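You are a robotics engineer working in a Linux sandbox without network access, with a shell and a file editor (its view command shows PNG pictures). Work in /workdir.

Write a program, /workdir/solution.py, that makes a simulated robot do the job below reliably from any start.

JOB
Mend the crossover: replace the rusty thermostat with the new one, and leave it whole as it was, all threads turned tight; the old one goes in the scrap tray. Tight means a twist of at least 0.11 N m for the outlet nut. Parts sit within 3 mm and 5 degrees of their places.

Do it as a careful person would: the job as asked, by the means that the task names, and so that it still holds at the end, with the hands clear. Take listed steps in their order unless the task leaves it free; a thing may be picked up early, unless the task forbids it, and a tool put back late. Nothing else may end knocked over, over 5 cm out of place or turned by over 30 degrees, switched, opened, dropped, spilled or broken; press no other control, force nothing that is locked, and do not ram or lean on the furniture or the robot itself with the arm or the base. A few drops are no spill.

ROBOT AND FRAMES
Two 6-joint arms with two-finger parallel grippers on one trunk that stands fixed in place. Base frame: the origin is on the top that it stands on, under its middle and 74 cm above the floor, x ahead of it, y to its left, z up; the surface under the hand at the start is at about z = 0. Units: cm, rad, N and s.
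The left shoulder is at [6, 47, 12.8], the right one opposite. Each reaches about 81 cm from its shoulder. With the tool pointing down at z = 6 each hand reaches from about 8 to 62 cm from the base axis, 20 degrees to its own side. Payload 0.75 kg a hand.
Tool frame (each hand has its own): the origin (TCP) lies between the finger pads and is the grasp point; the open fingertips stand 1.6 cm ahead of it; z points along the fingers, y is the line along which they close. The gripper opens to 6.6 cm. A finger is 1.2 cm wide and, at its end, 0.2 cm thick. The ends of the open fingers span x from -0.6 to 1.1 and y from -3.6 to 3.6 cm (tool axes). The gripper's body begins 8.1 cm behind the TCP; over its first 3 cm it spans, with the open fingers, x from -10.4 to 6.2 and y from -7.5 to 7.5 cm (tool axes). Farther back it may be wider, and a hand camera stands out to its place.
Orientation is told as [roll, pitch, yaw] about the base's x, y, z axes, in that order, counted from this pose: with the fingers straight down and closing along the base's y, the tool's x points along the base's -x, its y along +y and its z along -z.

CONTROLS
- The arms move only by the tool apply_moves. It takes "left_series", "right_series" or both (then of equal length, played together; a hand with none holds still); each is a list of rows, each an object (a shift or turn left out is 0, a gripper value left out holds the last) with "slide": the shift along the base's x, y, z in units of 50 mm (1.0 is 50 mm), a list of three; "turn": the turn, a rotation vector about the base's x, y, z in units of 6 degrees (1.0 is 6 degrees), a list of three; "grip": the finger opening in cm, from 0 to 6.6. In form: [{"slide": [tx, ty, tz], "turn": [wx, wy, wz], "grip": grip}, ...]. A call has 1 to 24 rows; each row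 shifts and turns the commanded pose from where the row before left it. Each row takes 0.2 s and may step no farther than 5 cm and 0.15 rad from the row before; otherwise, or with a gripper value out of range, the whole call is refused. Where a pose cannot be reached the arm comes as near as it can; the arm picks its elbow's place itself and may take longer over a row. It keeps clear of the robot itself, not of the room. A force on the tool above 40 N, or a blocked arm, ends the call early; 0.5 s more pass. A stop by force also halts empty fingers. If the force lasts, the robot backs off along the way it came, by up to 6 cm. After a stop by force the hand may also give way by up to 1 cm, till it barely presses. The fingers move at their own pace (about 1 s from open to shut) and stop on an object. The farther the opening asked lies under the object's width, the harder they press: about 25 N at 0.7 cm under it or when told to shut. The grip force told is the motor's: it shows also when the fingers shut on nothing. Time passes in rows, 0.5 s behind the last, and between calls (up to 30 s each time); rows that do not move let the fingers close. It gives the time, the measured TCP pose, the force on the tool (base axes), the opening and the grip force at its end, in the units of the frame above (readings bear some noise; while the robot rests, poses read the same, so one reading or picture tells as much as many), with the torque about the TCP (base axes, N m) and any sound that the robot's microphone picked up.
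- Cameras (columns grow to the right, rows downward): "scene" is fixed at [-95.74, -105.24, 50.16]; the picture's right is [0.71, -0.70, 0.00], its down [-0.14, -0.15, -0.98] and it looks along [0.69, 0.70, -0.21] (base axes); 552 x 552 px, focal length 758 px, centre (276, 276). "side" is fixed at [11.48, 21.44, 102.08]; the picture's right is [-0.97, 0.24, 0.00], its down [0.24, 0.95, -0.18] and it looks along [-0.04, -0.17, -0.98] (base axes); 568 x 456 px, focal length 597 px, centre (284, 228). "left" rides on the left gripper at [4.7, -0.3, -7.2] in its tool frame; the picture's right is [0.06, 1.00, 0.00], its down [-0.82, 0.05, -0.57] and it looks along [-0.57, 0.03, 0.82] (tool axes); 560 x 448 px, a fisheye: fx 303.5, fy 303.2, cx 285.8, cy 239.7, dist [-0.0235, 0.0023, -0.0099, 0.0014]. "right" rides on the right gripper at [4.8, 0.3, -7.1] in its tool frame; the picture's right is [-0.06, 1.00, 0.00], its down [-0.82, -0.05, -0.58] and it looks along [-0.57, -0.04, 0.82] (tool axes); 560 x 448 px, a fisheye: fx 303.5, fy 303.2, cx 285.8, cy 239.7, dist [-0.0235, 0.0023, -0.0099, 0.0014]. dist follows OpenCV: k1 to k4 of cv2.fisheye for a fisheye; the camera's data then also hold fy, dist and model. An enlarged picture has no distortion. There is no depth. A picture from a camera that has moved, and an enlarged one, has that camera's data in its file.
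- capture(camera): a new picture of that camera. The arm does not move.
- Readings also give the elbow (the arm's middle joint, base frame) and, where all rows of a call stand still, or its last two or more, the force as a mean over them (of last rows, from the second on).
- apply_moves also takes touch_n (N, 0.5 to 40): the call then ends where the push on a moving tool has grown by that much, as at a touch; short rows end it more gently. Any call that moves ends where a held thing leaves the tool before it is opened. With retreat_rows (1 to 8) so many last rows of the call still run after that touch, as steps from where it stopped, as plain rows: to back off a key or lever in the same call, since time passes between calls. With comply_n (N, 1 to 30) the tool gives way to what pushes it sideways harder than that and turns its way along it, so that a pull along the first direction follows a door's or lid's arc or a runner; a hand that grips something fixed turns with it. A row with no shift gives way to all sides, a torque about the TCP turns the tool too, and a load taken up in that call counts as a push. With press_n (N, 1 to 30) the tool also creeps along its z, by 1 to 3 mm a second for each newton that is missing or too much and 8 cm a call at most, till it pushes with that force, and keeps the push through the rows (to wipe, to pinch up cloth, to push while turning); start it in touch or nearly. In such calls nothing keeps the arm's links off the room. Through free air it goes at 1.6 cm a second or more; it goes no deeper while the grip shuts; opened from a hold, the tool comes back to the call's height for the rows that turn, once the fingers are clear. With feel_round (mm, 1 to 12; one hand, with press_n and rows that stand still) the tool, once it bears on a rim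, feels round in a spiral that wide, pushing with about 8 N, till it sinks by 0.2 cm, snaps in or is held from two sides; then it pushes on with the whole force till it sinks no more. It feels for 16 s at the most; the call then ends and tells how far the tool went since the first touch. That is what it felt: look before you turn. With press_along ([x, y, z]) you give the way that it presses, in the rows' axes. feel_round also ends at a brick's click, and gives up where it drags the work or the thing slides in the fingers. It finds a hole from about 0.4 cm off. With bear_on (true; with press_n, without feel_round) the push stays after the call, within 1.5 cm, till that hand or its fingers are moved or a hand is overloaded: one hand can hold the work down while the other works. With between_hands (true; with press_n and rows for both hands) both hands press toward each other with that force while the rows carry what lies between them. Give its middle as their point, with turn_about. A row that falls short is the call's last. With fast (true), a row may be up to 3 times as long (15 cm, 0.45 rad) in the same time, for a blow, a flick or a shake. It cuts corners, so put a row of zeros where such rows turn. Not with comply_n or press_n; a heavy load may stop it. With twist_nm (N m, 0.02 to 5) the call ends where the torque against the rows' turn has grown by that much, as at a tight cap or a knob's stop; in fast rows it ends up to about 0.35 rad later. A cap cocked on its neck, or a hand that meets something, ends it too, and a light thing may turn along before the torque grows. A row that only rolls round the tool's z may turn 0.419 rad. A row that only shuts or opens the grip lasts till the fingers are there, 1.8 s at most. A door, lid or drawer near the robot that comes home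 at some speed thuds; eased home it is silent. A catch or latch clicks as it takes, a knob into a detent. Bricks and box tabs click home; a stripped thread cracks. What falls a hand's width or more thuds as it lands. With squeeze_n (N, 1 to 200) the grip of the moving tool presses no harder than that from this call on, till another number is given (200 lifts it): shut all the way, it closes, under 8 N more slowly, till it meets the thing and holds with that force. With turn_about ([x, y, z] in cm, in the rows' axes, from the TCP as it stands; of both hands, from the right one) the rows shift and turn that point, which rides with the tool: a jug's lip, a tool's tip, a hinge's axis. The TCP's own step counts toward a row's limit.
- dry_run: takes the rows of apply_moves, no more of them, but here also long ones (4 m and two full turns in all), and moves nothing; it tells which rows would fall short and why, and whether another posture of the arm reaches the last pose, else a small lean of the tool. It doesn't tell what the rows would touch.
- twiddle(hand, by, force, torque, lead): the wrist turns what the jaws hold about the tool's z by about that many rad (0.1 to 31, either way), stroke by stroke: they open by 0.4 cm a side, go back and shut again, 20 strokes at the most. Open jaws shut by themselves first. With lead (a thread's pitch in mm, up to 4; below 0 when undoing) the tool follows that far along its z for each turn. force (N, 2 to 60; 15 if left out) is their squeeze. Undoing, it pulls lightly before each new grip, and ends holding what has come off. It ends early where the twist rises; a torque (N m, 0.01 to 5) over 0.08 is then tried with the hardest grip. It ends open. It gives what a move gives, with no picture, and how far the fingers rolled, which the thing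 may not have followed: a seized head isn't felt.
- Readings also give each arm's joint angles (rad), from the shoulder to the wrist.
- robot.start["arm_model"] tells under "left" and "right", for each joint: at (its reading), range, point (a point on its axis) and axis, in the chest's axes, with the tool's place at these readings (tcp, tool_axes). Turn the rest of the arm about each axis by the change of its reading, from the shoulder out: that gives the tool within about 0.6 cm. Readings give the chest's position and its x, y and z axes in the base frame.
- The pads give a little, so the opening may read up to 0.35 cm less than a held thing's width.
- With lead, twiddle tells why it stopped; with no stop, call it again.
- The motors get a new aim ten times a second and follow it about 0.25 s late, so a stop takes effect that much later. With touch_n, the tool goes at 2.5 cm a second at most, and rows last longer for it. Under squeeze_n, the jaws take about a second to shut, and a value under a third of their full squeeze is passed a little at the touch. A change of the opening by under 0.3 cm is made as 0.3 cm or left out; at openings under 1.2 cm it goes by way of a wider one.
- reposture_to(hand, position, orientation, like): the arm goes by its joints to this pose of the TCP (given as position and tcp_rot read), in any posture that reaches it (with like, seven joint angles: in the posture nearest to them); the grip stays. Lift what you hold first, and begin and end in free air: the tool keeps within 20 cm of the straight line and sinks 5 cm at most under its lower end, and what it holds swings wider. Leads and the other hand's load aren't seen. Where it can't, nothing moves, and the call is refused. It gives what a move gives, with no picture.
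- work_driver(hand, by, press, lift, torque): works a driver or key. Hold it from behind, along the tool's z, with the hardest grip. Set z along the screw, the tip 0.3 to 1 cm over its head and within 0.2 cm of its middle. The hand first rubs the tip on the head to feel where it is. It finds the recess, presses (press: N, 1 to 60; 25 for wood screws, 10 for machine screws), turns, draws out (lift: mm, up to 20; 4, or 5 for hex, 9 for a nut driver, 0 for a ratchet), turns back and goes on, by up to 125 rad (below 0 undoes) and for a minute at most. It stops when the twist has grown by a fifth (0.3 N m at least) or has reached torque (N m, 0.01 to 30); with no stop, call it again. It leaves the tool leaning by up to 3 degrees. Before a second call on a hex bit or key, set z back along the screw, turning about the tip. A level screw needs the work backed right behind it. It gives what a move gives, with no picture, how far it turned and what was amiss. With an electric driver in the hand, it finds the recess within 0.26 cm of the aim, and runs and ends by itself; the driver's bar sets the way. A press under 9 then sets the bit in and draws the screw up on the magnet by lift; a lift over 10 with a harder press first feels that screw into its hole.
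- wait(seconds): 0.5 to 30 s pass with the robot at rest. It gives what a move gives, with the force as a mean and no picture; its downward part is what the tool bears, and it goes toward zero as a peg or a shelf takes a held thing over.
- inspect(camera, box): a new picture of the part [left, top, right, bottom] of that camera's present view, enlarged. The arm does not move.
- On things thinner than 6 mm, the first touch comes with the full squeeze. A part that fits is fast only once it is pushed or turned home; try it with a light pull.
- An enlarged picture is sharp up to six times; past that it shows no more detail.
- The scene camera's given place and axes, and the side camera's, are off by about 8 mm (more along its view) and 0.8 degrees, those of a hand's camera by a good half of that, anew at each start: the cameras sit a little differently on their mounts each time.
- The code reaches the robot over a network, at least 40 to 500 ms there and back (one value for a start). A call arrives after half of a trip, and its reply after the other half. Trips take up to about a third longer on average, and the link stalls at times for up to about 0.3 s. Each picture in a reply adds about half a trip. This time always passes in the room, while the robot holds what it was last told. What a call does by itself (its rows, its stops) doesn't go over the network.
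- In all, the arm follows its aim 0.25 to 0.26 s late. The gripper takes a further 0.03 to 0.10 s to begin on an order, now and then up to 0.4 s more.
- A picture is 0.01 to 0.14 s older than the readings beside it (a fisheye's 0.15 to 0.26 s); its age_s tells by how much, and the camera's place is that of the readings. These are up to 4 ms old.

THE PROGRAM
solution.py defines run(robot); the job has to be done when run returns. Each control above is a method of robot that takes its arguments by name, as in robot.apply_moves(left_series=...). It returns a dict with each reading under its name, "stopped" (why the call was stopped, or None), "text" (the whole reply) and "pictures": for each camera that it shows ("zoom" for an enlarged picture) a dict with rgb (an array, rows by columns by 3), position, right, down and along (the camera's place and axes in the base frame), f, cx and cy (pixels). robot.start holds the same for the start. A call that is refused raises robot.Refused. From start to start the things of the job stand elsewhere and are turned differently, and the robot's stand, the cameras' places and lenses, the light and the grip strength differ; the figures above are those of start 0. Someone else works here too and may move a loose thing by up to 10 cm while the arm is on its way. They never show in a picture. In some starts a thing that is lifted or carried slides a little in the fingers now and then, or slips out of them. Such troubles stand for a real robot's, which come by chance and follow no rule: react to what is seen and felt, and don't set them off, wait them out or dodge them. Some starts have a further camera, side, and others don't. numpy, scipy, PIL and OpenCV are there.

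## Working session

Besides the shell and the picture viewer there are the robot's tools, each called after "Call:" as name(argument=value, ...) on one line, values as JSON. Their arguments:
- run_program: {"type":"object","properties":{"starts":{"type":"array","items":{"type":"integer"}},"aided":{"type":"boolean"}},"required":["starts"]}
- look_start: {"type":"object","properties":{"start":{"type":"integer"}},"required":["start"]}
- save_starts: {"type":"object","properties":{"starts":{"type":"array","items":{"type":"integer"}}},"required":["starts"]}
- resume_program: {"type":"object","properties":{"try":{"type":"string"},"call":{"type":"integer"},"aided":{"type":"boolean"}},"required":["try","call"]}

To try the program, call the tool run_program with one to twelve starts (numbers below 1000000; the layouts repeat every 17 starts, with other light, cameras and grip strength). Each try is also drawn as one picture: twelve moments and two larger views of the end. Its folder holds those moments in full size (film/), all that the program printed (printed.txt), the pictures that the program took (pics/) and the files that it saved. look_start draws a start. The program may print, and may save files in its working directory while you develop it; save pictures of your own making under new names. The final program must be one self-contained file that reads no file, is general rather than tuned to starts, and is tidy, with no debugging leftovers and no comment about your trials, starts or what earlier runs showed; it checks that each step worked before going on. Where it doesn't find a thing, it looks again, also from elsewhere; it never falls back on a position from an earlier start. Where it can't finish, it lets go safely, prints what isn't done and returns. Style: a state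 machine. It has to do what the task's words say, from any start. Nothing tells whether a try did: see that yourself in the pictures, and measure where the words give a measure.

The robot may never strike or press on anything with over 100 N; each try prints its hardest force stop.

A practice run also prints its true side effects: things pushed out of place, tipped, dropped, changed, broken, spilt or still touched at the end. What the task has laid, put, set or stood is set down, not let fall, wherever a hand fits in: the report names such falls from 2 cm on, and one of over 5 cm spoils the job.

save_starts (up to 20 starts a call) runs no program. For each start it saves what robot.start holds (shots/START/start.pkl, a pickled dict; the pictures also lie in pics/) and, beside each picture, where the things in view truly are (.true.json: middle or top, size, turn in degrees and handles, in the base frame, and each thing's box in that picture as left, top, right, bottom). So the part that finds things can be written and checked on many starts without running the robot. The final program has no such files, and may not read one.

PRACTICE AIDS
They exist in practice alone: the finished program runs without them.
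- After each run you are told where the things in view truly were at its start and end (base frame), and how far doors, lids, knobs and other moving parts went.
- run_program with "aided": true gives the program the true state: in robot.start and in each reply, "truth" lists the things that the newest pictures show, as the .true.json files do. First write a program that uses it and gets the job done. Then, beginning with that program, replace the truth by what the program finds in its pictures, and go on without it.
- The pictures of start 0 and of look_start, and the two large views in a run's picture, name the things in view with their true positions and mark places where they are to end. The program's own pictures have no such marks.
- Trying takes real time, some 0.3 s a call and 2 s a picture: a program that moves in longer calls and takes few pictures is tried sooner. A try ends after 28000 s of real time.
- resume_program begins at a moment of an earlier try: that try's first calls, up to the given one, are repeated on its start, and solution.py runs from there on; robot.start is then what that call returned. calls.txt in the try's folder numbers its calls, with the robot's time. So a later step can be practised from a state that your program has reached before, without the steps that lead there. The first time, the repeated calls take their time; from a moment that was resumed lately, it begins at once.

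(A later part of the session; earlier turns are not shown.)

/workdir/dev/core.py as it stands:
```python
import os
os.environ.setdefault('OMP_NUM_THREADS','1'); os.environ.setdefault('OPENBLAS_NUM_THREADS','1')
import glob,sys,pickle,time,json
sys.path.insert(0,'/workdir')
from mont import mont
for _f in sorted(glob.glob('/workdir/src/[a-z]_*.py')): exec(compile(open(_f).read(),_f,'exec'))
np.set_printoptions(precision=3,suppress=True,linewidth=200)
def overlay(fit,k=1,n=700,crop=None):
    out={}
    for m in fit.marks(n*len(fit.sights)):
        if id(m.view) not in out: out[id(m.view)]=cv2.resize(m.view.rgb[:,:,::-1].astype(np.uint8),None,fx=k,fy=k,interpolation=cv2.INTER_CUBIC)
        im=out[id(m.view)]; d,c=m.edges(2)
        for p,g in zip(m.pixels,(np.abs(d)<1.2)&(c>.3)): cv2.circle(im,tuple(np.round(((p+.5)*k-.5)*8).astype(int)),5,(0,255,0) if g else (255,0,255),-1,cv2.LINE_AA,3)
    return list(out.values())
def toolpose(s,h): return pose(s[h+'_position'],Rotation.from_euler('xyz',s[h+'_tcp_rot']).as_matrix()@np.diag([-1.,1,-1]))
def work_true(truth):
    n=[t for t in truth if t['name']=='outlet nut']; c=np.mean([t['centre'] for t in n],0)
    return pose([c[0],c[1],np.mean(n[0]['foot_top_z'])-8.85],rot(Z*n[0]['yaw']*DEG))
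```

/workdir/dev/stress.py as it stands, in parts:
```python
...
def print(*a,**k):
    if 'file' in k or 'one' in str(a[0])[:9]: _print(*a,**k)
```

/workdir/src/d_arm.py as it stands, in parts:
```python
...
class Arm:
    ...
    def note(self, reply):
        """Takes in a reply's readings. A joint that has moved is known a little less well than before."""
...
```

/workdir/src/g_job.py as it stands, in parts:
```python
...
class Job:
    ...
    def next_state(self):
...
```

View /workdir/runs/059_start432/film.png

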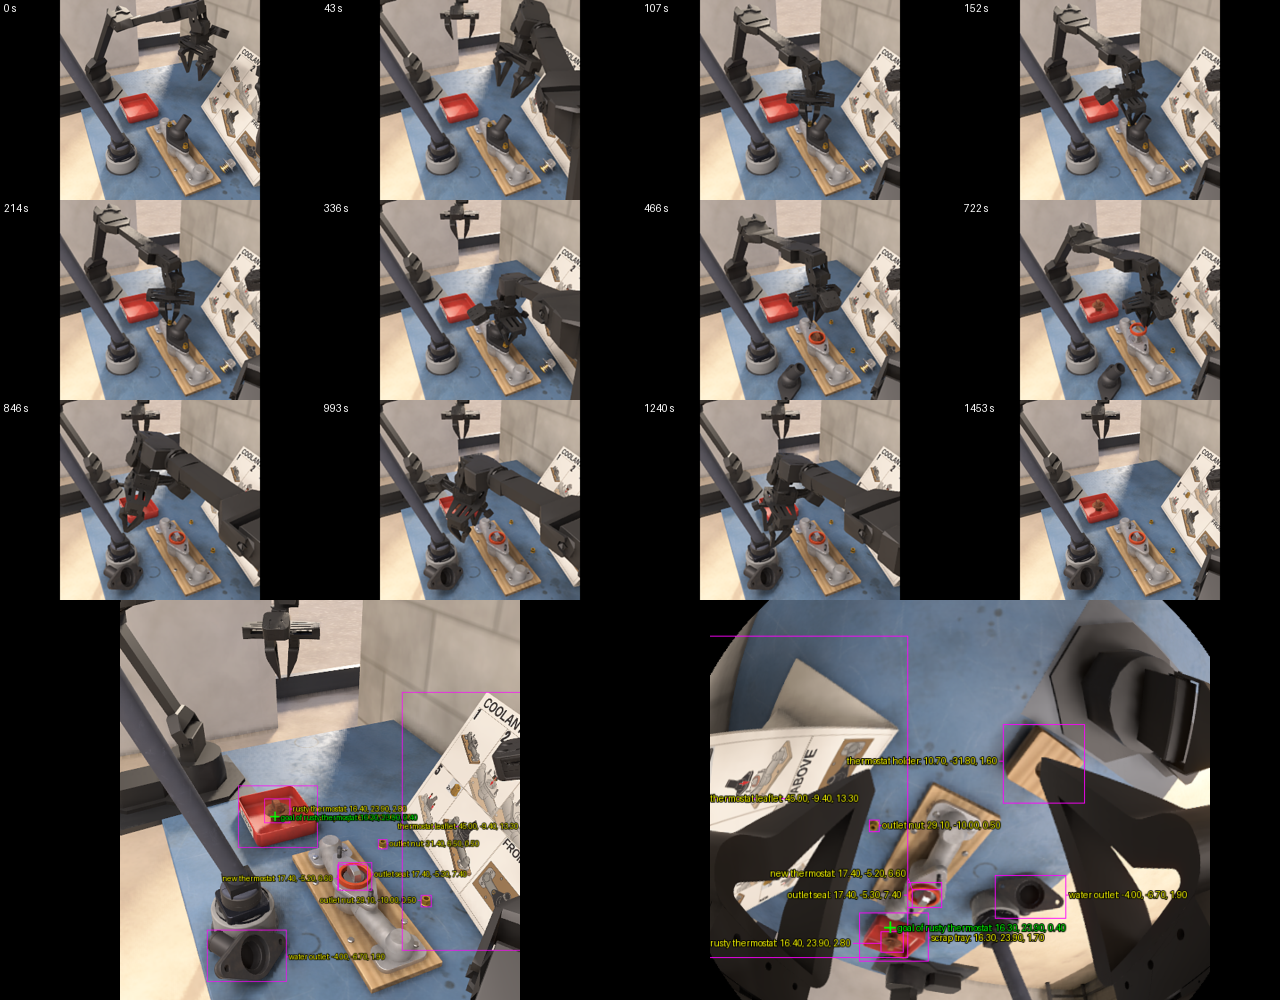

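```bash
cd /workdir && cmp solution.py dev/final_053.py && cat src/f_plan.py
```

```text
# ---------------------------------------------------------------- choosing grasps, spots and ways

HOVER, CRUISE_Z = 4.5, 11.5
NEVER = 1e6
DETOURS = np.array([[1, 0, 0, 0, 0, 0], [0, 0.6, -1, 0, 0.4, 0], [0, 0, 0, 0, 0, 1]])    # swing, stretch, roll
FINGER_POINTS = {side: np.vstack([scattered(solid.wires(0.5), 22) for solid in FINGERS[side]]) for side in (-1, 1)}


def hand_points(width):
    return np.vstack([FINGER_POINTS[side] + side * width / 2 * Y for side in (-1, 1)] + [HAND_BODY])


def steps(first, last):
    return np.linspace(first, last, int(np.ceil(np.abs((last - first) / [0.05, 0.05, 0.07, 0.2, 0.2, 0.2]).max())) + 1)


class Planner:
    def __init__(self, bench, arms):
        self.bench, self.arms, self.random = bench, arms, np.random.default_rng(0)

    def crowding(self, T, width, *but):
        """What it costs that the hand has less room than it likes. Only its fingertips may ever brush something."""
        local = hand_points(width)
        points = apply(T, local)
        liked, least = (np.interp(-local[:, 2], [-TIP_Z, 4, 7], room) for room in ([0.3, 1.5, 3.5], [-0.7, 0.15, 0.35]))
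        feet = [apply(thing.pose, corners(thing.shape))[:, 2].min() for thing in but if thing.place == LOOSE]
        room = np.minimum(self.bench.room(points, *but), points[:, 2] - min(feet + [0]))
        return NEVER if (room < least).any() else 12 * max(1 - (room / liked).min(), 0) ** 2

    def strain(self, arm, T, width, *but):
        """What it costs the arm to come down to T and work there."""
        q = arm.solve(T)
        over = None if q is None else arm.solve(raised(T, HOVER + 0.5), q)
        if over is None or q[4] * over[4] < 0.05:
            return NEVER
        heights = np.linspace(HOVER, max(22 - T[2, 3], HOVER), 4)
        overhead = np.vstack([apply(raised(T, height), HAND_BODY) for height in heights])
        headroom = self.bench.room(overhead, *but, most=3.6).min()
        crowding = max(self.crowding(T, width, *but), 1.33 * (3.6 - headroom) ** 2, NEVER * (headroom < 0.9))
        stretched, straight, wound = max(1.2 - q[2], 0), max(0.5 - abs(q[4]), 0), max(np.abs(q[[3, 5]]).max() - 2.6, 0)
        misses = [between(T, mishap) for mishap in arm.mishaps]
        failed = sum(norm(miss[:2]) < 2.5 and norm(miss[3:]) < 7 * DEG for miss in misses)
        return crowding + 4 * stretched ** 2 + 5 * straight + 4 * wound + 4 * failed

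    def grasps(self, thing, at):
        """All the arms and holds by which the thing can be taken at that pose, each with its cost."""
        choices = []
        for grasp, cost, width, gap in sorted(thing.holds(at), key=lambda hold: hold[1]):
            if cost >= LAST_RESORT and any(choice[0] < cost for choice in choices):
                break
            choices += [(cost + self.strain(arm, at @ grasp, gap, thing), arm, grasp, width, gap) for arm in self.arms]
        return sorted((choice for choice in choices if choice[0] < NEVER), key=lambda choice: choice[0])

    def grasp(self, thing, goals):
        """The best arm and hold for taking the thing on to one of the goals or, without any, to bare bench."""
        choices = []
        for cost, arm, grasp, width, gap in self.grasps(thing, thing.squared())[:12]:
            onward = [self.strain(arm, goal @ grasp, gap, thing) for goal in goals]
            if not goals and tilt(thing.pose) < LYING:
                onward = [choice[0] for choice in self.spots(thing, arm, inv(grasp))]
            choices.append((cost + min(onward + [50]), arm, grasp, width, gap))
        return self.best(choices, "no hand can get at the " + thing.name)

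    def goal(self, thing, goals):
        """The goal at which the held thing is put most easily, or None."""
        costs = [self.strain(thing.arm, goal @ inv(thing.held), thing.gap, thing) for goal in goals]
        return goals[int(np.argmin(costs))] if min(costs) < NEVER else None

    def spots(self, thing, arm, held, down=-Z, shunned=()):
        """Poses on bare bench for a thing held so, with that way down and away from the shunned points; with costs."""
        grid, room, choices = self.bench.grid, self.bench.bare_around(thing), []
        gap = max(thing.gap, (arm.width + 1.5) * arm.shut)
        reach = np.linalg.norm((grid - apply(arm.base, arm.pivots[0]))[..., :2], axis=2)
        remote = ((reach - 38) / 14) ** 2 + 0.12 * np.linalg.norm(grid, axis=2) + NEVER * (reach > 62)
        for point in shunned:
            remote += 0.2 * np.maximum(8 + thing.radius - np.linalg.norm(grid - point * [1, 1, 0], axis=2), 0) ** 2
        for turn in np.arange(-150, 181, 30) * DEG:
            lie = spin(turn) @ laid(thing.shape, thing.pose, down)
            footprint = np.round(scattered(apply(lie, corners(thing.shape))[:, :2], 24)).astype(int)
            around = np.min([np.roll(room, -offset, (0, 1)) for offset in footprint], 0)
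            awkward = remote + 0.2 * np.maximum(5 - around, 0) ** 2 + NEVER * (around < 1.3)
            for _ in range(3):
                k = np.unravel_index(awkward.argmin(), awkward.shape)
                goal = pose(grid[k]) @ lie
                cost = awkward[k] + self.strain(arm, goal @ inv(held), gap, thing)
                if cost < NEVER:
                    choices.append((cost + 0.2 * abs(turn), goal))
                awkward[np.linalg.norm(grid - grid[k], axis=2) < 6] = NEVER
        return choices

    def parking(self, thing):
        """A pose on bare bench for the held thing: upright, or else lying so that it can be righted from there.

        It keeps out of the way of the new thermostat, and a nut leaves the outlet its place.
        """
        new, outlet = self.bench.new, self.bench.outlet
        shunned = [new.pose[:3, 3]] * (new.place == LOOSE)
        if outlet.mounted and not new.mounted:
            for arm in self.arms:
                spots = self.spots(outlet, arm, inv(outlet.grasps[0][0]), shunned=shunned[:1])
                shunned += [min(spots, key=lambda spot: spot[0])[1][:3, 3]] if spots else []
        choices, hanging = [], thing.held[2, :3]
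        for rest in rests(thing.shape) + [hanging]:
            lean, tilted = np.arccos(np.clip([rest @ hanging, -rest[2]], -1, 1))
            spared = np.clip(lean - 30 * DEG, 0, thing.topple)
            needless = any(rest is hanging or cost < 15 * tilted for cost, _ in choices)
            if needless or lean - spared > 70 * DEG:
                continue
            down = rot(unit(np.cross(rest, hanging)) * spared) @ rest
            for cost, goal in self.spots(thing, thing.arm, thing.held, down, shunned):
                if tilted > LYING:
                    cost += 15 * tilted + min([50] + [choice[0] for choice in self.grasps(thing, goal)])
                choices.append((cost, goal))
        return self.best(choices, "there is no room to set the %s down" % thing.name)[0]

    def strokes(self, nut, arms):
        """The arm for turning a nut, and the yaws between which the jaws can swing, both square to its flats."""
        choices = []
        for arm in arms:
            for first in heading(nut.pose if nut.mounted else nut.seat) + np.arange(6) * 60 * DEG:
                T = hand_at(nut.seat[:3, 3] + 0.5 * Z, first)
                q = arm.solve(T)
                cost, worst = self.strain(arm, T, nut.gap, nut, self.bench.outlet), 0
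                for span in range(20, 241, 20):
                    if cost >= NEVER or max(abs(q[5]), abs(q[5] + arm.side * span * DEG)) > 2.9:
                        break
                    turned = hand_at(tip_of(T), first + span * DEG)
                    worst = max(worst, self.crowding(turned, nut.gap, nut, self.bench.outlet))
                    if span % 60 == 0:
                        choices.append((4 * max(1.6 - q[2], 0) + worst + 480 / span, arm, first, span * DEG))
        return self.best(choices, "no hand has room to turn the nut")

    def viewpoints(self, spot, height):
        """Two poses, from different sides, at which a hand's camera has a free view of a spot on the bench."""
        choices = []
        for arm in self.arms:
            for yaw in (np.arange(8) + self.random.random()) * 45 * DEG:
                for back, extra in ((0, 0), (0, 5), (0, 10), (10, 0)):
                    T = pose(spot * [1, 1, 0]) @ spin(yaw) @ hand_at((2 - back, 0, height + extra), 0, 15 * DEG)
                    cost = self.strain(arm, raised(T, -3), OPEN) + 0.3 * (back + extra) + 0.5 * self.random.random()
                    choices.append((cost + 20 * bool(self.bench.in_hand(arm)), arm, T))
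        arm, T = self.best(choices, "no hand can look there")
        across = [(cost, other, U) for cost, other, U in choices
                  if cost < NEVER and other is arm and 1.2 < norm(between(T, U)[3:]) < 2.6]
        return [(arm, T)] + ([self.best(across, "")] if across else [])

    def route(self, arm, target, width):
        """Readings that lead up, and readings that lead on across and down to target with the jaws at that width."""
        end = arm.solve(target)
        if end is None:
            raise Trouble("a pose is out of the %s arm's reach" % arm.name)
        thing = self.bench.in_hand(arm)
        local = hand_points(width)
        if thing:
            local = np.vstack([local, apply(thing.held, scattered(corners(thing.shape), 40))])
        hanging = max(local[:, 2].max() - TIP_Z, 0) + 7 * bool(self.bench.lost())
        heights = CRUISE_Z + hanging + np.array([0, 3, 7, 16])
        columns = [(arm.column(arm.q, height), arm.column(end, height), height) for height in heights]
        choices = []
        for k, detour in enumerate(np.r_[[0 * X, -0.2 * X], self.random.normal(0, [0.3, 0.3, 1.2], (60, 3))]):
            for up, down, height in columns:
                via = (up[-1] + down[-1]) / 2 + detour @ DETOURS
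                across = np.vstack([steps(up[-1], via)[:-1], steps(via, down[-1])])
                room = self.bench.room(np.vstack([apply(arm.true(q)[0], local) for q in across]), thing, most=3.0)
                room = room.reshape(len(across), -1).min(1)
                if room.min() > 0.3 and arm.allows(via):
                    cost = ((3 - room) ** 2).sum() + 0.15 * height + 8 * norm(detour * [1, 1, 0.2])
                    choices.append((cost, up[1:], list(across[1:-1]) + down[::-1]))
            if k and choices and min(choice[0] for choice in choices) < 12 + k:
                break
        return self.best(choices, "there is no free way for the %s arm" % arm.name)

    @staticmethod
    def best(choices, otherwise):
        cost, *choice = min(choices, key=lambda choice: choice[0], default=[NEVER])
        if cost >= NEVER:
            raise Trouble(otherwise)
        return choice
```

```bash
cd /workdir && cat src/e_bench.py
```

```text
# ---------------------------------------------------------------- what is known of the bench

SEATED, THREADED = "home in its place", "on its thread, but not tight"
PERCHED, ASKEW, ASTRAY = "on its stud's end", "at its place, but not home", "elsewhere on top of the crossover"
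HELD, LOOSE, SCRAPPED, LOST = "in a hand", "on the bench", "in the scrap tray", "not found"
LEVELS = (0, 1, 2, 3.2, 5.3, FACE_Z, SEAT_Z)
LYING = 25 * DEG
AWKWARD, LAST_RESORT = 8, 24    # costs of grasps that only serve to fetch a thing out of a corner
PITCH, THREAD_TURNS, NUT_GRIP_Z = 0.125, 6.0, 0.53


@dataclass(eq=False)
class Thing:
    name: str
    shape: list
    folds: int                  # it looks the same so many times in a turn
    seat: np.ndarray = None     # its pose in the whole crossover
    grasps: list = ()           # poses of the hand in its own frame, each with a cost
    handles: list = ()          # round parts to take it by when it lies over: the pose of each one's axis, its width
    width: float = 0.0          # what the jaws read on it
    gap: float = 0.0            # how far they open around it
    waist: float = 0.0          # the height of its middle
    clear: float = 0.0          # how high over its seat it is free of the crossover
    mouth: float = 0.0          # how high over its seat the close fit begins
    snug: float = 0.0           # how far off the axis it can be in that fit
    topple: float = 0.0         # from what tilt it falls upright when it is let go
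    clarity: float = 0.55       # the least share of its edges that a picture shows,
    colour: float = 0.0         # and of its colour, which glare takes from shiny things
    place: str = LOST
    pose: np.ndarray = None
    arm: Arm = None             # the arm that holds it,
    held: np.ndarray = None     # and its pose in that hand
    made_out: bool = True       # whether it was seen there
    nearer: float = 1.0         # its true distance over the one that its size in a picture tells
    turns: float = 0.0          # of a nut: how far it is from tight
    leads: tuple = ()           # of one that is lost: spots to look at, each with whether to look from afar
    slipped: bool = False       # whether it was lost out of the fingers
    mistakes: tuple = ()        # the poses at which it could not be had, since it was last lifted

    @property
    def mounted(self):
        return self.place in (SEATED, THREADED, PERCHED, ASKEW, ASTRAY)

    @property
    def radius(self):
        return np.linalg.norm(corners(self.shape)[:, :2], axis=1).max()

    @property
    def middle(self):
        return apply(self.pose, self.shape[0].middle)

    @property
    def on_stud(self):
        """Of a nut: where its turns have taken it."""
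        return self.seat[:3, 3] + PITCH * np.clip(self.turns, 0, THREAD_TURNS) * Z

    @property
    def downs(self):
        """The ways in which it can lie, without those that look alike."""
        return [-Z] + [down for down in rests(self.shape)[1:] if self.seat is not None
                       and (down[2] > 0.99 or np.arctan2(down[1], down[0]) % (2 * np.pi) < 2 * np.pi / self.folds)]

    def taken_by(self, arm):
        self.arm, self.held, self.place, self.mistakes = arm, inv(arm.pose) @ self.pose, HELD, ()

    def lose(self, slipped=False):
        self.place, self.leads = LOST, ((self.middle, False), (self.middle, True))
        self.slipped, self.mistakes = slipped, () if slipped else self.mistakes + (self.pose,)

    def credit(self, fit):
        """How much speaks for a fit: less if it has the thing lie over, or at a pose that was a mistake before."""
        again = sum(norm((fit.pose - was)[:2, 3]) < 1.5 and fit.pose[:, 2] @ was[:, 2] > 0.85 for was in self.mistakes)
        return fit.evidence() * (1 - 0.02 * tilt(fit.pose) ** 2) * 0.8 ** again

    def topples(self):
        """Whether it falls from its pose into another, which is then taken for its pose."""
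        down = max(rests(self.shape), key=lambda down: -self.pose[2, :3] @ down)
        if -self.pose[2, :3] @ down > np.cos(10 * DEG):
            return False
        self.pose = pose(self.pose[:3, 3] * [1, 1, 0]) @ laid(self.shape, self.pose, down)
        return True

    def alike(self, T):
        return [T @ spin(2 * np.pi * k / self.folds) for k in range(self.folds)]

    def squared(self):
        """Its pose without the small tilt that a measurement leaves."""
        if tilt(self.pose) > 4 * DEG:
            return self.pose
        waist = self.waist * Z
        return pose(apply(self.pose, waist) - waist) @ spin(heading(self.pose))

    def holds(self, at):
        """The ways to take it at that pose: the hand's pose in its frame, a cost, the width if known, and the opening.

        Lying over, it is taken across its first handle, best with a lean that rights it. In a corner, any hold will do.
        """
        righting = min((tilt(at) - self.topple) / DEG / 2, 50)
        turns = range(0, 360, 30 if self.radius < OPEN / 2 else 180)
        ways = [(handle, turn, lean, LAST_RESORT) for handle in self.handles for turn in turns for lean in (0, 15, 30)]
        holds, first = [], self.handles[0]
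        if tilt(at) < LYING:
            holds = [(T @ grasp, cost, self.width, self.gap) for grasp, cost in self.grasps for T in self.alike(HERE)]
        elif (at @ first[0])[2, 2] < -0.9:
            ways += [(first, turn, lean, (righting - lean) / 2.5) for turn in range(0, 360, 45) for lean in (0, 25, 50)]
        else:
            ways += [(first, 0, lean, abs(lean - righting) / 2.5) for lean in range(-30, 51, 10)]
        for (handle, width), turn, lean, cost in ways:
            axis = at @ handle
            frame = inv(at) @ pose(axis[:3, 3]) @ spin(np.arctan2(axis[1, 2], axis[0, 2]) + turn * DEG)
            pads = pose((-TIP_X, 0, min(0.7, axis[2, 3] - 0.45)))
            holds += [(frame @ hand @ pads, cost, width if cost < LAST_RESORT else None, min(width + 1.6, OPEN))
                      for hand in (hand_at(0 * Z, 0, lean * DEG), hand_at(0 * Z, np.pi, -lean * DEG))]
        return holds

    def holds_well(self):
        """Whether it lies in the hand about as one of its grasps has it."""
        misses = [between(T @ grasp @ TIP, inv(self.held) @ TIP)
                  for grasp, cost in self.grasps if cost < AWKWARD for T in self.alike(HERE)]
        slack = 0.3 + 0.1 * self.radius
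        return self.made_out and any(norm(miss[:2]) < slack and abs(miss[2]) < slack + 0.2 and norm(miss[3:5]) < 8 * DEG
                                     for miss in misses)

    def off_seat(self):
        """How far its middle is beside and above its seat, and by what angles it is tilted and turned."""
        miss = (self.pose - self.seat) @ [0, 0, self.waist, 1]
        turned = wrap(heading(self.pose) - heading(self.seat), 2 * np.pi / self.folds)
        return norm(miss[:2]), miss[2], tilt(self.pose), 0 if self.shape in (NUT, RING) else abs(turned)

    def is_in_place(self):
        """Whether it sits within the 3 mm and 5 degrees that the job allows."""
        aside, above, tilted, turned = self.off_seat()
        return np.hypot(aside, max(above, 0)) < 0.3 and max(tilted, turned) < 5 * DEG

    def is_snug(self):
        """Whether it sits as closely as it does when it is right home."""
        aside, above, tilted, turned = self.off_seat()
        return aside < self.snug + 0.05 and above < 0.25 and tilted * self.radius < 0.12 and turned < 4 * DEG


def leaning(tip, yaw, usable=20):
    """Grasps with the fingertips at tip: upright, or leaning for reach or room. Past usable they are awkward."""
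    return [(hand_at(tip, yaw, lean * DEG) @ pose(-TIP_X * X), abs(lean) / 12 + AWKWARD * (abs(lean) > usable))
            for lean in (0, 10, -10, 20, -20, 35, -35)]


def make_nut(side):
    seat = pose((side * STUD_X, 0, SEAT_Z)) @ spin(30 * DEG)
    by_its_flats = [(hand_at(NUT_GRIP_Z * Z, 0), 0)] + leaning(0.6 * Z, 0, usable=0)[1:]
    return Thing("outlet nut", NUT, 6, seat, by_its_flats, [(pose(0.65 * Z), 1.45)],
                 width=1.2, gap=2.4, waist=0.65, clear=0.95, mouth=1.05, snug=0.16,
                 topple=35 * DEG, clarity=0.6, nearer=0.985, place=SEATED, pose=seat)


def make_outlet():
    seat = pose(FACE_Z * Z)
    by_its_dome = leaning(1.9 * Z, 90 * DEG)
    return Thing("water outlet", OUTLET, 1, seat, by_its_dome, [(SPOUT @ pose(3.4 * Z), 3.3)],
                 width=4.88, gap=OPEN, waist=2.6, clear=2.25, mouth=2.25, snug=0.2,
                 topple=28 * DEG, clarity=0.5, place=SEATED, pose=seat)


def make_ring():
    seat = pose(6.85 * Z)
    by_its_wall = [(spin(turn * DEG) @ grasp, cost + 3 * (turn > 0)) for turn in (0, 45, 90, 135) for yaw in (0, np.pi)
                   for grasp, cost in leaning((0, 2.4, 0.5), yaw)]
    return Thing("seal ring", RING, 2, seat, by_its_wall, [(pose(0.5 * Z), 5.2)],
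                 width=0.48, gap=1.25, waist=0.5, clear=2.2, mouth=0.15, snug=0.1,
                 topple=45 * DEG, place=SEATED, pose=seat)


def make_thermostat(name, shape, place, colour):
    seat = pose(4.2 * Z)
    by_its_bridge = [(pose(3.45 * Z, rot(X * cant * DEG)) @ grasp, cost + abs(cant) / 3) for cant in (0, 14, -14)
                     for grasp, cost in leaning(0 * Z, 0)]
    return Thing(name, shape, 2, seat, by_its_bridge, [(pose(2.57 * Z), 5.3), (pose(0.8 * Z), 2.8)],
                 width=1.2, gap=2.6, waist=2.57, clear=2.8, mouth=0.3, snug=0.12,
                 topple=6 * DEG, clarity=0.43, colour=colour, place=place, pose=seat if place == SEATED else None)


class Bench:
    """The things, where they are, and how much room there is between them."""

    def __init__(self):
        self.nuts, self.outlet, self.ring = [make_nut(1), make_nut(-1)], make_outlet(), make_ring()
        self.old = make_thermostat("rusty thermostat", RUSTY, SEATED, colour=0.05)
        self.new = make_thermostat("new thermostat", SHINY, LOST, colour=0.0)
        self.tray, self.holder = Thing("scrap tray", TRAY, 2), Thing("holder", HOLDER, 4)
        self.leaflet, self.mast = Thing("leaflet", LEAFLET, 1), Thing("mast", MAST, 1)
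        self.stack = [self.old, self.new, self.ring, self.outlet]
        self.things = self.nuts + self.stack + [self.tray, self.holder, self.leaflet, self.mast]
        self.grid = self.free = self.top = self.bounds = None

    def lost(self):
        return [thing for thing in self.stack + self.nuts + [self.tray] if thing.place == LOST]

    def parts(self, *but):
        return [(thing.shape, thing.arm.pose @ thing.held if thing.place == HELD else thing.pose)
                for thing in self.things if thing.place != LOST and thing not in but]

    def others(self, *but):
        return [(CROSSOVER, HERE)] + self.parts(*but)

    def obstacles(self, *but):
        trunk = [] if self.mast.place == LOST else [(TRUNK, self.mast.pose)]
        return [(TRAY_WALLS if shape is TRAY else shape, T) for shape, T in self.others(*but)] + trunk

    def in_hand(self, arm):
        return next((thing for thing in self.things if thing.place == HELD and thing.arm is arm), None)

    def tray_floor(self):
        x, y, z = self.tray.pose[:3, 3]
        return np.array([x, y, max(z, 0) + FLOOR_Z])

    def room(self, points, *but, most=4.0):
        """How far each point is from the nearest obstacle or bound, up to most."""
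        room = np.minimum(within(self.bounds, points), most)
        for shape, T in self.obstacles(*but):
            local = apply(inv(T), points)
            for solid in solids(shape):
                near = np.linalg.norm(local - solid.middle, axis=1) < solid.radius + most
                if near.any():
                    room[near] = np.minimum(room[near], solid.outside(local[near]))
        return room

    def chart_free(self, shots):
        """Charts the bare bench. Beyond its outline and the robot's own space there may be a wall."""
        chart = Chart(shots, self.obstacles(), (0, 0), 45, 1)
        self.grid, self.free = chart.grid, chart.level("bench", 0)[0] > 0.55
        surely = self.grid[cv2.erode(self.free.astype(np.uint8), np.ones((5, 5)), borderValue=0) > 0]
        own = apply(self.mast.pose, box((-15, 50), (-47, 47), [0]))
        self.top, self.bounds = ConvexHull(surely[:, :2]), ConvexHull(np.r_[surely, own][:, :2])

    def bare_around(self, *but):
        """For each point of the grid: how far around it the bench is bare."""
        room = cv2.distanceTransform(self.free.astype(np.uint8), cv2.DIST_L2, 5)
        for height in (0.5, 2.6):
            points = self.grid.reshape(-1, 3) + height * Z
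            room = np.minimum(room, self.room(points, *but, most=8.0).reshape(room.shape))
        return room

    def is_bare(self, spot, thing, shot):
        """Whether the shot shows room to set the thing down there. If not, the spot is given up."""
        chart = Chart([shot], self.obstacles(), spot, thing.radius + 1, 0.3)
        bench, seen = chart.level("bench", 0)
        needed = np.linalg.norm(chart.grid - spot * [1, 1, 0], axis=2) < thing.radius + 1
        covered = needed & (bench < 0.3) & (seen > 0.99)
        if covered.sum() * chart.step ** 2 > 0.8:
            self.free &= np.linalg.norm(self.grid - chart.grid[covered].mean(0), axis=2) > 4
            return False
        return True

    def see(self, thing, shot, slack):
        """Measures a thing that should be within about slack of where it was. Returns whether it is there.

        The size of a small thing tells its distance but roughly, so along the line of sight it stays near where it was.
        """
        tipping = 0.2 * slack if thing.place not in (LOOSE, SCRAPPED) else 0.015 if tilt(thing.pose) < 4 * DEG else 0.1
        turning = 1e-4 if thing is self.ring else min(slack / thing.radius, 0.25)
        rising = slack if thing.place == HELD else min(slack, 0.25)
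        if thing is self.old and thing.place == SEATED:
            rising = 0.002
        slacks = [slack, slack, rising, tipping, tipping, turning]
        fit = measure(thing.shape, thing.pose, slacks, [shot], self.others(thing))
        if not fit.found(thing.clarity, thing.colour):
            return False
        middle, spread = thing.waist * Z, np.array([slack / 2, slack / 2, rising])
        sight = apply(fit.pose, middle) - shot.camera[:3, 3]
        seen = fit.pose if thing.mounted else pose(sight * (thing.nearer - 1)) @ fit.pose
        way, moved = unit(sight) / spread, (apply(seen, middle) - apply(thing.pose, middle)) / spread
        sureness = 400 * thing.radius / norm(sight) ** 2
        thing.pose = pose(-unit(sight) * (way @ moved) / (way @ way + sureness ** 2)) @ seen
        return True

    def find(self, thing, shots, middle=0 * Z, half=45, fallen=False, leads=3):
        """Searches a square of the bench for a thing; one that may have fallen can lie on other things, too.

        Returns whether it was found. If not, so many of the best guesses are noted as leads.
        """
        step, fits = float(np.clip(thing.radius / 6, 0.3, 1.5)), []
        count = 12 if thing.radius < 10 else 36
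        for guesses in self.guesses(thing, shots, middle, half, step, count, fallen):
            near = sorted(shots, key=lambda shot: shot.distance(apply(guesses[0], corners(thing.shape))))[:3]

            def tried(guess, seeds):
                tipping = 0.15 if fallen or tilt(guess) > LYING else 0.02
                slacks = [step, step, 0.5, tipping, tipping, 2 / count]
                return measure(thing.shape, guess, slacks, near, self.others(thing), seeds)

            fit = max((tried(guess, 1) for guess in guesses), key=thing.credit)
            turns = np.arange(6 * fallen) / 6 * 2 * np.pi / thing.folds
            fits.append(max([fit] + [tried(fit.pose @ spin(turn), 2) for turn in turns], key=Fit.evidence))
            if fits[-1].found(thing.clarity + 0.25, thing.colour):
                break
        found = [fit for fit in fits if fit.found(max(thing.clarity, 0.55), thing.colour)]
        if not found:
            thing.leads += tuple((apply(fit.pose, thing.shape[0].middle), False) for fit in fits[:leads])
            return False
        thing.pose = max(found, key=thing.credit).pose
        if thing is self.ring and tilt(thing.pose) > np.pi / 2:
            thing.pose = thing.pose @ pose(Z, rot(X * np.pi))
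        thing.place = self.place_of(thing)
        return True

    def guesses(self, thing, shots, middle, half, step, count, fallen):
        """Groups of poses that the colours in the shots suggest. Bright metal on bright metal has to be tried out."""
        misleading = {thing.shape[0].stuff, "paper"} | (set() if fallen else {"metal", "black", "brass", "rust", None})
        known = [([solid for solid in solids(shape) if solid.stuff in misleading], T)
                 for shape, T in self.obstacles(thing)]
        chart = Chart(shots, known, middle, half, step)
        lies, possible = [], []
        for level in LEVELS if fallen else [0]:
            under = chart.grid.reshape(-1, 3) + (level - 0.3) * Z
            borne = (within(self.top, under) > 0) & (level == 0 or self.room(under, thing) < thing.radius / 2)
            for down in thing.downs * bool(borne.any()):
                for k in range(count // thing.folds if abs(down[2]) > 0.99 else count):
                    lies.append(raised(spin(2 * np.pi * k / count) @ laid(thing.shape, HERE, down), level))
                    possible.append(borne.reshape(chart.grid.shape[:2]))
        if fallen and norm(middle[:2] - thing.seat[:2, 3]) < 6:
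            yield [raised(thing.seat, height) for height in np.arange(0, thing.clear, 0.7)]
        yield from chart.places(thing.shape, lies, 4, np.array(possible))
        if fallen and thing is self.new and thing.pose is not None and norm(middle[:2]) < 10:
            face = box(np.arange(-5, 5.1, 1.25), np.arange(-3, 3.1, 1.2), [FACE_Z])
            yield [pose(point) @ spin(heading(thing.pose)) for point in face]

    def place_of(self, thing):
        """What the pose at which a thing was found means for the job. What fell into the tray isn't yet set down."""
        middle = apply(thing.pose, thing.waist * Z)
        in_tray = self.tray.place != LOST and (np.abs(apply(inv(self.tray.pose), middle)) < (7, 6, 4)).all()
        if thing is self.old and in_tray:
            return LOOSE if thing.slipped else SCRAPPED
        if thing.seat is None or norm(middle[:2]) > 8 or middle[2] < 6:
            return LOOSE
        aside, above, tilted, _ = thing.off_seat()
        thing.turns = float(np.clip(1.3 * above / PITCH + 0.5, 0, THREAD_TURNS))
        if aside > 0.4 or tilted > 15 * DEG:
            return ASTRAY
        return PERCHED if thing in self.nuts and above > 0.35 else ASKEW
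```

```bash
cd /workdir && cat src/b_parts.py; cat dev/off.py; cat build.py; ls dev
```

```text
# ---------------------------------------------------------------- the parts
# The work frame lies on the bench under the bore: x runs through the studs, y the way the spout leans.

STUD_X, STUD_Z = 5.6, 9.23                  # the studs' ends
FACE_Z, SEAT_Z, FLOOR_Z = 7.0, 8.3, 0.4     # where the outlet, the nuts and the scrap come to lie
HERE = np.eye(4)


def flange(bottom, top):
    return np.vstack([lathe([(r, bottom), (r, top - 0.08), (r - 0.08, top)], x, 0, n)
                      for r, x, n in ((3.49, 0, 48), (1.19, STUD_X, 24), (1.19, -STUD_X, 24))])


def crossover_shape():
    def bolt(x, y, z):
        return Solid(lathe([(0.48, z), (0.48, z + 0.25), (0.39, z + 0.32)], x, y, 16), "metal")

    shape = [Solid(box((-16, 16), (-5, 6.97), (0, 1.0)), "wood"),
             Solid(lathe([(2.72, 1), (2.72, 5.79)]), "metal"), Solid(flange(5.8, FACE_Z), "metal", hollow=True),
             Rim(circle(2.75, FACE_Z + 0.01))]
    for side in (-1, 1):
        foot = [lathe([(1.39, 1), (1.39, 2.06)], side * x, y, 24) for x in (11.46, 13.38) for y in (-1.2, 3.98)]
        section = circle(1.55, 0, n=24)[:, [2, 0, 1]]
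        shape += [Solid(np.vstack(foot), "metal"),
                  Solid(lathe([(2.09, 2), (2.09, 4.5), (1.5, 5.35)], side * 12.41, 1.4), "metal"),
                  Solid(np.vstack([section + [0, 0.12, 3.74], section + [side * 12.41, 1.4, 3.91]]), "metal", shown=0),
                  Solid(lathe([(0.375, FACE_Z), (0.375, 9.03), (0.28, STUD_Z)], side * STUD_X, 0, 16), "black"),
                  bolt(side * 6.91, -3.86, 1.02), bolt(side * 6.91, 5.82, 1.02),
                  bolt(side * 12.42, -1.52, 2.06), bolt(side * 12.42, 4.47, 2.06)]
    return shape


SPOUT = pose((0, 0.04, 3.085), rot(-X * 0.619))
CROSSOVER = crossover_shape()
OUTLET = [Solid(flange(0, 1.28), "black"),
          Solid(lathe([(2.45, 1.2), (2.45, 3.19), (2.28, 3.7), (1.9, 4.25)]), "black"),
          Solid(apply(SPOUT, lathe([(1.64, 0), (1.64, 5.66)])), "black"),
          Solid(apply(SPOUT, lathe([(1.71, 5.13), (1.71, 5.33)])), "black"),
          Rim(circle(0.49, 1.28, STUD_X, n=16)), Rim(circle(0.49, 1.28, -STUD_X, n=16))]
NUT = [Solid(lathe([(0.845, 0), (0.845, 0.13)]), "brass"),
       Solid(lathe([(0.765, 0.08), (0.765, 1.1)], n=6), "brass", creases=True),
       Rim(circle(0.395, 1.1), "brass"), Rim(circle(0.395, 0), "brass", -Z)]
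RING = [Solid(lathe([(2.66, 0), (2.66, 1.0)], n=40), "red"),
        Rim(circle(2.13, 1.0), "red"), Rim(circle(2.13, 0), "red", -Z)]
TRAY = [Solid(np.vstack([lathe([(1.2, 0), (1.2, 3.4)], x, y, 16) for x in (-6.3, 6.3) for y in (-5.3, 5.3)]),
              "red", hollow=True)]
TRAY_WALLS = [Solid(box(xs, ys, (0, top)), "red") for xs, ys, top in (
    ((-7.5, 7.5), (-6.5, 6.5), FLOOR_Z), ((-7.5, 7.5), (-6.5, -6), 3.4), ((-7.5, 7.5), (6, 6.5), 3.4),
    ((-7.5, -7), (-6.5, 6.5), 3.4), ((7, 7.5), (-6.5, 6.5), 3.4))]
HOLDER = [Solid(box((-4, 4), (-4, 4), (0, 3.2)), "wood", creases=True)]
LEAFLET = [Solid(np.r_[box((-21, 21), (-9.65, -9.4), [0]), box((-21, 21), (-3.75, -3.5), [10])], "paper"),
           Solid(np.r_[box((-21.1, 21.1), (-4.3, 8.4), [9.3]), box((-21.1, 21.1), [6], [26.5])], "paper", shown=0),
           Solid(np.r_[box((-20.8, 20.8), (-9.3, 9.65), [0]), box((-20.8, 20.8), (-3.5, 8.4), [10])], "paper", shown=0)]
WHOLE = CROSSOVER + [Solid(solid.points + FACE_Z * Z, solid.stuff) for solid in solids(OUTLET)]


def thermostat_shape(stuff, relief):
    bridge = np.vstack([box((-x, x), (-0.6, 0.6), [z]) for x, z in ((1.5, 3.1), (1.3, 4.4), (0.8, 4.8))])
    return [Solid(lathe([(2.7, 2.5), (2.7, 2.65)], n=40), stuff), Solid(bridge, stuff, creases=True, shown=relief),
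            Solid(lathe([(1.8, 2.65), (1.7, 3.1)]), stuff, creases=True, shown=relief),
            Solid(lathe([(0.75, 0), (1.4, 0.3), (1.4, 0.5)]), None),
            Solid(lathe([(1.42, 0.45), (1.42, 2.5)], n=16), stuff, shown=0)]


RUSTY, SHINY = thermostat_shape("rust", 0.3), thermostat_shape("metal", 1.0)


# ---------------------------------------------------------------- the robot's own shapes

TIP_X, TIP_Z = 0.35, 1.6    # the middle of the fingers' ends in the tool frame


def finger_shape(side):
    def section(z, grown=0.0):
        up = (TIP_Z - z) / 5.225
        return box((TIP_X - 0.5 - 1.87 * up - grown, TIP_X + 0.5 + 1.01 * up + grown),
                   side * np.array([0.527 * up - 0.008 - grown, 0.165 + 2.396 * up + grown]), [z])

    return [Solid(np.vstack([section(TIP_Z), section(-2.6)]), "black"),
            Solid(np.vstack([section(-2.4, 0.05), section(-4.6, 0.6), section(-4.6, 0.6) - 3.5 * Z]), "black", shown=0)]


FINGERS = {side: finger_shape(side) for side in (-1, 1)}
HAND_BODY = np.vstack([box(np.linspace(-2.5, 2.5, 4), np.linspace(-7.5, 7.5, 10), (-8.1, -11)),
                       box((3, 4.7, 6.3), (-1.6, 0, 1.6), (-6.4, -8.2, -10)),
                       box(np.linspace(-10.6, -4, 5), (-2.2, 0, 2.2), (-9.5, -12.2, -15)),
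                       lathe([(4.5, z) for z in (-13, -17, -21)], n=12)])
MAST = [Solid(lathe([(5, 0), (5, 4.05)]), "metal", creases=True), Solid(lathe([(3.4, 4), (3.4, 10)]), "black", shown=0),
        Solid(np.vstack([circle(1.65, 10, -0.2), circle(1.65, 50, -12.3)]), "black")]
SHOULDER = [box((-21, 10.5), (-10.5, 10.5), (0, 1)), box((-20, 0), (-5.5, 5.5), (0, 7)),
            lathe([(7, 0), (9.5, 12), (9.5, 16)])]
TRUNK = [Solid(np.vstack([circle(2.2, 10, 0.4), circle(2.2, 50, -12)]), "black"),
         *(Solid(points + [6, y, 0], "black") for y in (-47, 47) for points in SHOULDER)]
exec(open('/workdir/dev/core.py').read())
class Rec: pass
REC=Rec()
class Un(pickle.Unpickler):
    def persistent_load(s,k): return eval(k)
def load(f): return Un(open(f,'rb')).load()
def Pt(T): return 'none' if T is None else '%s y%.0f t%s'%(T[:3,3].round(2),heading(T)/DEG,(T[:2,2]*57.3).round(1) if tilt(T)<.5 else round(tilt(T)/DEG))

_vi=View.__init__
def _i(v,p,n=None,c=[]):
    v.p=p
    if n is not None: _vi(v,p,n,c)
View.__init__=_i
def _ss(s,d):
    s.__dict__.update(d)
    if not hasattr(s.view,'rgb'): _vi(s.view,s.view.p,np.vstack([apply(T,sh[0].core(.5,.7)) for sh,T,_ in s.fingers]))
Shot.__setstate__=_ss
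def fresh(b):
    for t,u in zip(sorted(b.things,key=lambda t:t.name),sorted(Bench().things,key=lambda t:t.name)):
        for k,v in vars(u).items():
            if k not in ('place','pose','arm','held','turns','seat','leads'): setattr(t,k,v)
import glob,sys
s=open('src/header.txt').read()+''.join(open(f).read() for f in sorted(glob.glob('src/[a-z]_*.py')))
args=[a for a in sys.argv[1:] if a!='stress']
if 'final' not in sys.argv:
    s="import os\nos.environ['OMP_NUM_THREADS']=os.environ['OPENBLAS_NUM_THREADS']='1'\n"+s+"\nRESUME=%r\n"%(args or None)+open('dev/hook.py').read()
    if 'stress' in sys.argv: s+=open('dev/stress.py').read()
open('solution.py','w').write(s)
__pycache__
band.py
bench_0.pkl
bench_1.pkl
bench_12.pkl
bench_13.pkl
bench_14.pkl
bench_16.pkl
bench_2.pkl
bench_33.pkl
bench_5.pkl
bench_6.pkl
bench_7.pkl
bench_9.pkl
calib.py
core.py
dims.py
ed.py
exp.py
exp_insert.py
final_053.py
fit1.py
fit2.pkl
fit2.py
fit3.py
fit4.py
follow.log
hook.py
lg.sh
mini.py
nuts0.pkl
nuts1.pkl
off.py
rec.py
ringpics.py
shapes.py
st.py
stands.py
state_empty.pkl
state_empty2.pkl
state_free.pkl
state_free2.pkl
state_mast.pkl
state_near.pkl
state_newhover.pkl
state_nut.pkl
state_nut2.pkl
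state_nutsoff.pkl
state_open.pkl
state_open2.pkl
stress.py
sv_0.pkl
sv_1.pkl
sv_12.pkl
sv_13.pkl
sv_14.pkl
sv_16.pkl
sv_2.pkl
sv_33.pkl
sv_5.pkl
sv_6.pkl
sv_7.pkl
sv_9.pkl
t.py
t10.py
t11.py
t12.py
t13.py
t14.py
t15.py
t16.py
t17.py
t18.py
t19.py
t2.pkl
t2.py
t20.py
t21.py
t22.py
t23.py
t24.py
t3.py
t4.py
t5.py
t6.py
t7.py
t8.py
t9.py
tr.sh
x1.py
x_r.py
x_touch.py
```

```bash
cd /workdir && python3 build.py && cat dev/stress.py | head -70; cat dev/core.py; cat dev/ed.py
```

```text
# ---- dev stress: random drops, no screwing home
RNG=np.random.default_rng(); DROP={'n':0,'in':None}
@wrapm(Job,'lift')
def _(f,job,arm,thing):
    DROP[thing]=DROP.get(thing,0)
    DROP['in']=int(RNG.integers(6,42)) if DROP['n']<6 and DROP[thing]<2 and RNG.random()<(0.15 if thing.shape is NUT else 0.6) and tilt(thing.pose)<LYING else None
    DROP[thing]+=DROP['in'] is not None
    f(job,arm,thing)
@wrapm(Arm,'send')
def _(f,a,aims,grip=None,**k):
    if grip is not None: DROP['in']=None
    if DROP['in'] is None or not a.shut: return f(a,aims,grip,**k)
    if len(aims)<DROP['in']:
        DROP['in']-=len(aims); return f(a,aims,grip,**k)
    n,DROP['in']=DROP['in'],None; DROP['n']+=1
    f(a,aims[:n]); f(a,[a.aim],min(a.width+0.8,6.6)); f(a,[a.aim],0); a.anchored=False
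    say('!DROPPED at',tip_of(a.pose)); raise Trouble('test drop')
def screw(job,nut): nut.place=SEATED
def check(job,_): job.checked=True
Job.screw,Job.check=screw,check
_print=print
def print(*a,**k):
    if 'file' in k or 'one' in str(a[0])[:9]: _print(*a,**k)
import os
os.environ.setdefault('OMP_NUM_THREADS','1'); os.environ.setdefault('OPENBLAS_NUM_THREADS','1')
import glob,sys,pickle,time,json
sys.path.insert(0,'/workdir')
from mont import mont
for _f in sorted(glob.glob('/workdir/src/[a-z]_*.py')): exec(compile(open(_f).read(),_f,'exec'))
np.set_printoptions(precision=3,suppress=True,linewidth=200)
def overlay(fit,k=1,n=700,crop=None):
    out={}
    for m in fit.marks(n*len(fit.sights)):
        if id(m.view) not in out: out[id(m.view)]=cv2.resize(m.view.rgb[:,:,::-1].astype(np.uint8),None,fx=k,fy=k,interpolation=cv2.INTER_CUBIC)
        im=out[id(m.view)]; d,c=m.edges(2)
        for p,g in zip(m.pixels,(np.abs(d)<1.2)&(c>.3)): cv2.circle(im,tuple(np.round(((p+.5)*k-.5)*8).astype(int)),5,(0,255,0) if g else (255,0,255),-1,cv2.LINE_AA,3)
    return list(out.values())
def toolpose(s,h): return pose(s[h+'_position'],Rotation.from_euler('xyz',s[h+'_tcp_rot']).as_matrix()@np.diag([-1.,1,-1]))
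def work_true(truth):
    n=[t for t in truth if t['name']=='outlet nut']; c=np.mean([t['centre'] for t in n],0)
    return pose([c[0],c[1],np.mean(n[0]['foot_top_z'])-8.85],rot(Z*n[0]['yaw']*DEG))
def sub(f,a,b):
    f='/workdir/'+(f if '/' in f else [x for x in __import__('glob').glob('src/%s_*.py'%f)][0]); s=open(f).read(); assert s.count(a)==1,(f,s.count(a),a); open(f,'w').write(s.replace(a,b))
```

Call:
run_program(starts=[432], aided=true)

```text
start 432: the program ran to its end; ended at 1218 s after 664 calls; force stops 0; side effects: none; picture: runs/060_start432/film.png
truly, at the start (base frame, cm): new thermostat middle [27.7, -18.8, 2.2], turned 71.0 degrees; water outlet middle [17.9, -5.3, 11.3], turned -95.0 degrees; outlet nut middle [17.8, 0.3, 8.8], turned -95.0 degrees; outlet nut middle [16.9, -10.8, 8.8], turned -95.0 degrees; scrap top [16.3, 24.0, 0.4], turned -95.0 degrees; thermostat leaflet middle [45.0, -9.4, 13.3], turned -104.0 degrees; thermostat holder middle [10.7, -31.8, 1.6], turned -95.0 degrees; scrap tray middle [16.3, 24.0, 1.7], turned -95.0 degrees
truly, at the end (base frame, cm): new thermostat middle [17.4, -5.3, 6.6], turned -97.0 degrees; water outlet middle [18.0, -5.2, 11.3], turned -95.0 degrees; outlet nut middle [17.8, 0.3, 8.8], turned 0.0 degrees; outlet nut middle [16.9, -10.8, 8.8], turned 136.0 degrees; rusty thermostat middle [16.2, 24.0, 2.8], turned -94.0 degrees; scrap top [16.3, 23.9, 0.4], turned -95.0 degrees; thermostat holder middle [10.7, -31.8, 1.6], turned -95.0 degrees; scrap tray middle [16.3, 23.9, 1.7], turned -95.0 degrees; thermostat leaflet middle [45.0, -9.4, 13.3], turned -104.0 degrees
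Done: the new thermostat is in, both nuts are tight, the old one is in the tray.
```

```bash
cd /workdir && grep wait runs/059_start432/calls.txt; grep '\] #' runs/060_start432/dev.txt | cut -c1-60 | tr '\n' ';'; cat dev/x_r.py
```

```text
1 1.1 s wait
3 2.9 s wait
383 768.9 s wait
[0 0] # recover left 1 cpu 0;[2 2] # recover right 1 cpu 1;[4 4] # survey  1 cpu 1;[26 54] # unscrew outlet nut 1 cpu 27;[104 211] # park outlet nut 1 cpu 28;[114 230] # unscrew outlet nut 1 cpu 30;[185 364] # park outlet nut 1 cpu 31;[197 390] # take water outlet 1 cpu 33;[208 413] # park water outlet 1 cpu 38;[219 432] # take seal ring 1 cpu 39;[234 465] # park seal ring 1 cpu 46;[245 486] # take rusty thermostat 1 cpu 47;[256 505] # scrap rusty thermostat 1 cpu 50;[269 528] # take new thermostat 1 cpu 51;[279 548] # park new thermostat 1 cpu 53;[290 572] # take new thermostat 2 cpu 54;[301 590] # fit new thermostat 1 cpu 56;[317 620] # take seal ring 2 cpu 58;[328 643] # fit seal ring 1 cpu 61;[344 672] # take water outlet 2 cpu 63;[359 706] # fit water outlet 1 cpu 65;[374 731] # take outlet nut 1 cpu 66;[386 752] # fit outlet nut 1 cpu 68;[402 786] # screw outlet nut 1 cpu 69;[491 915] # take outlet nut 1 cpu 71;[503 938] # fit outlet nut 1 cpu 73;[519 972] # screw outlet nut 1 cpu 75;[616 1118] # check  1 cpu 76;[616 1118] # screw outlet nut 1 cpu 76;[631 1146] # screw outlet nut 1 cpu 78;[660 1209] # recover left 0 cpu 81;[662 1216] # recover right 0 cpu 81;[664 1218] # END cpu 81;for a in job.away: a.anchored=False
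job.run()
```

```bash
cd /workdir && cat > dev/x_432.py <<'EOF'
for a in job.arms: a.note(REC.start); a.anchored=False; a.shut=False
o=job.bench.outlet; o.arm=job.arms[1]; o.arm.shut=True; job.away={o.arm}
for _ in range(int(os.environ.get('N',0)) or 5):
    s,t=job.next_state()
    try: s(t)
    except Trouble as e: print(e)
job.next_state()
EOF
python3 build.py 060_start432 359 /workdir/dev/x_432.py
```

```text
(no output)
```

Call:
resume_program(try="059_start432", call=383, aided=true)

```text
start 432: the program ran to its end; ended at 818 s after 18 calls; force stops 0; side effects: none; picture: runs/061_start432/film.png
truly, at the start (base frame, cm): new thermostat middle [27.7, -18.8, 2.2], turned 71.0 degrees; water outlet middle [17.9, -5.3, 11.3], turned -95.0 degrees; outlet nut middle [17.8, 0.3, 8.8], turned -95.0 degrees; outlet nut middle [16.9, -10.8, 8.8], turned -95.0 degrees; scrap top [16.3, 24.0, 0.4], turned -95.0 degrees; thermostat leaflet middle [45.0, -9.4, 13.3], turned -104.0 degrees; thermostat holder middle [10.7, -31.8, 1.6], turned -95.0 degrees; scrap tray middle [16.3, 24.0, 1.7], turned -95.0 degrees
truly, at the end (base frame, cm): new thermostat middle [17.4, -5.2, 6.6], turned 84.0 degrees; outlet seal middle [17.4, -5.3, 7.4], turned 135.0 degrees; water outlet middle [-4.0, -6.7, 1.9], turned -156.0 degrees; outlet nut middle [31.4, 6.5, 0.5], turned 144.0 degrees; outlet nut middle [29.1, -10.0, 0.5], turned -96.0 degrees; scrap top [16.3, 23.9, 0.4], turned -95.0 degrees; thermostat holder middle [10.7, -31.8, 1.6], turned -95.0 degrees; scrap tray middle [16.3, 23.9, 1.7], turned -95.0 degrees
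no hand can get at the water outlet
```

```bash
cd /workdir && cut -c1-170 runs/061_start432/dev.txt; ls runs/061_start432/s runs/061_start432/pics
```

```text
[359 769] # recover left 0 cpu 1
[361 771] # recover right 0 cpu 1
[364 774] # search water outlet 0 cpu 1
[368 782]       loc r 1 tip [  4.77 -10.35  20.21] d [-0.01 -0.04  0.06] [-0.1  0.  -0.2]
[370 788]       loc r 1 tip [ 7.6  -9.72 20.12] d [ 0.04  0.   -0.06] [-0.  -0.1  0.1]
[370 788]    find water True [  5.91 -18.63   4.09] y-62 t125 12s | T (3.3 -21.1 -6.1) y-61 t125
[370 788] # take water outlet 0 cpu 13
[370 788] !TROUBLE Trouble('no hand can get at the water outlet') ['take', 'grasp', 'best']
[370 788] # search water outlet 0 cpu 14
[373 804]       loc r 1 tip [  5.82 -17.07  13.14] d [-0.04 -0.    0.06] [-0.1  0.2  0. ]
[377 818]       loc r 1 tip [  7.61 -19.58  12.9 ] d [ 0.06  0.03 -0.13] [ 0.  -0.2  0.1]
[377 818]    find water True [  6.   -18.66   3.94] y-62 t126 13s | T (3.3 -21.1 -6.1) y-61 t125
[377 818] # END cpu 28
runs/061_start432/pics:
442_right.json
442_right.png
444_right.json
444_right.png
448_right.json
448_right.png
452_right.json
452_right.png

runs/061_start432/s:
0359_job.pkl
0361_job.pkl
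0364_job.pkl
0370_find.pkl
0370_job.pkl
0377_find.pkl
0377_job.pkl
```

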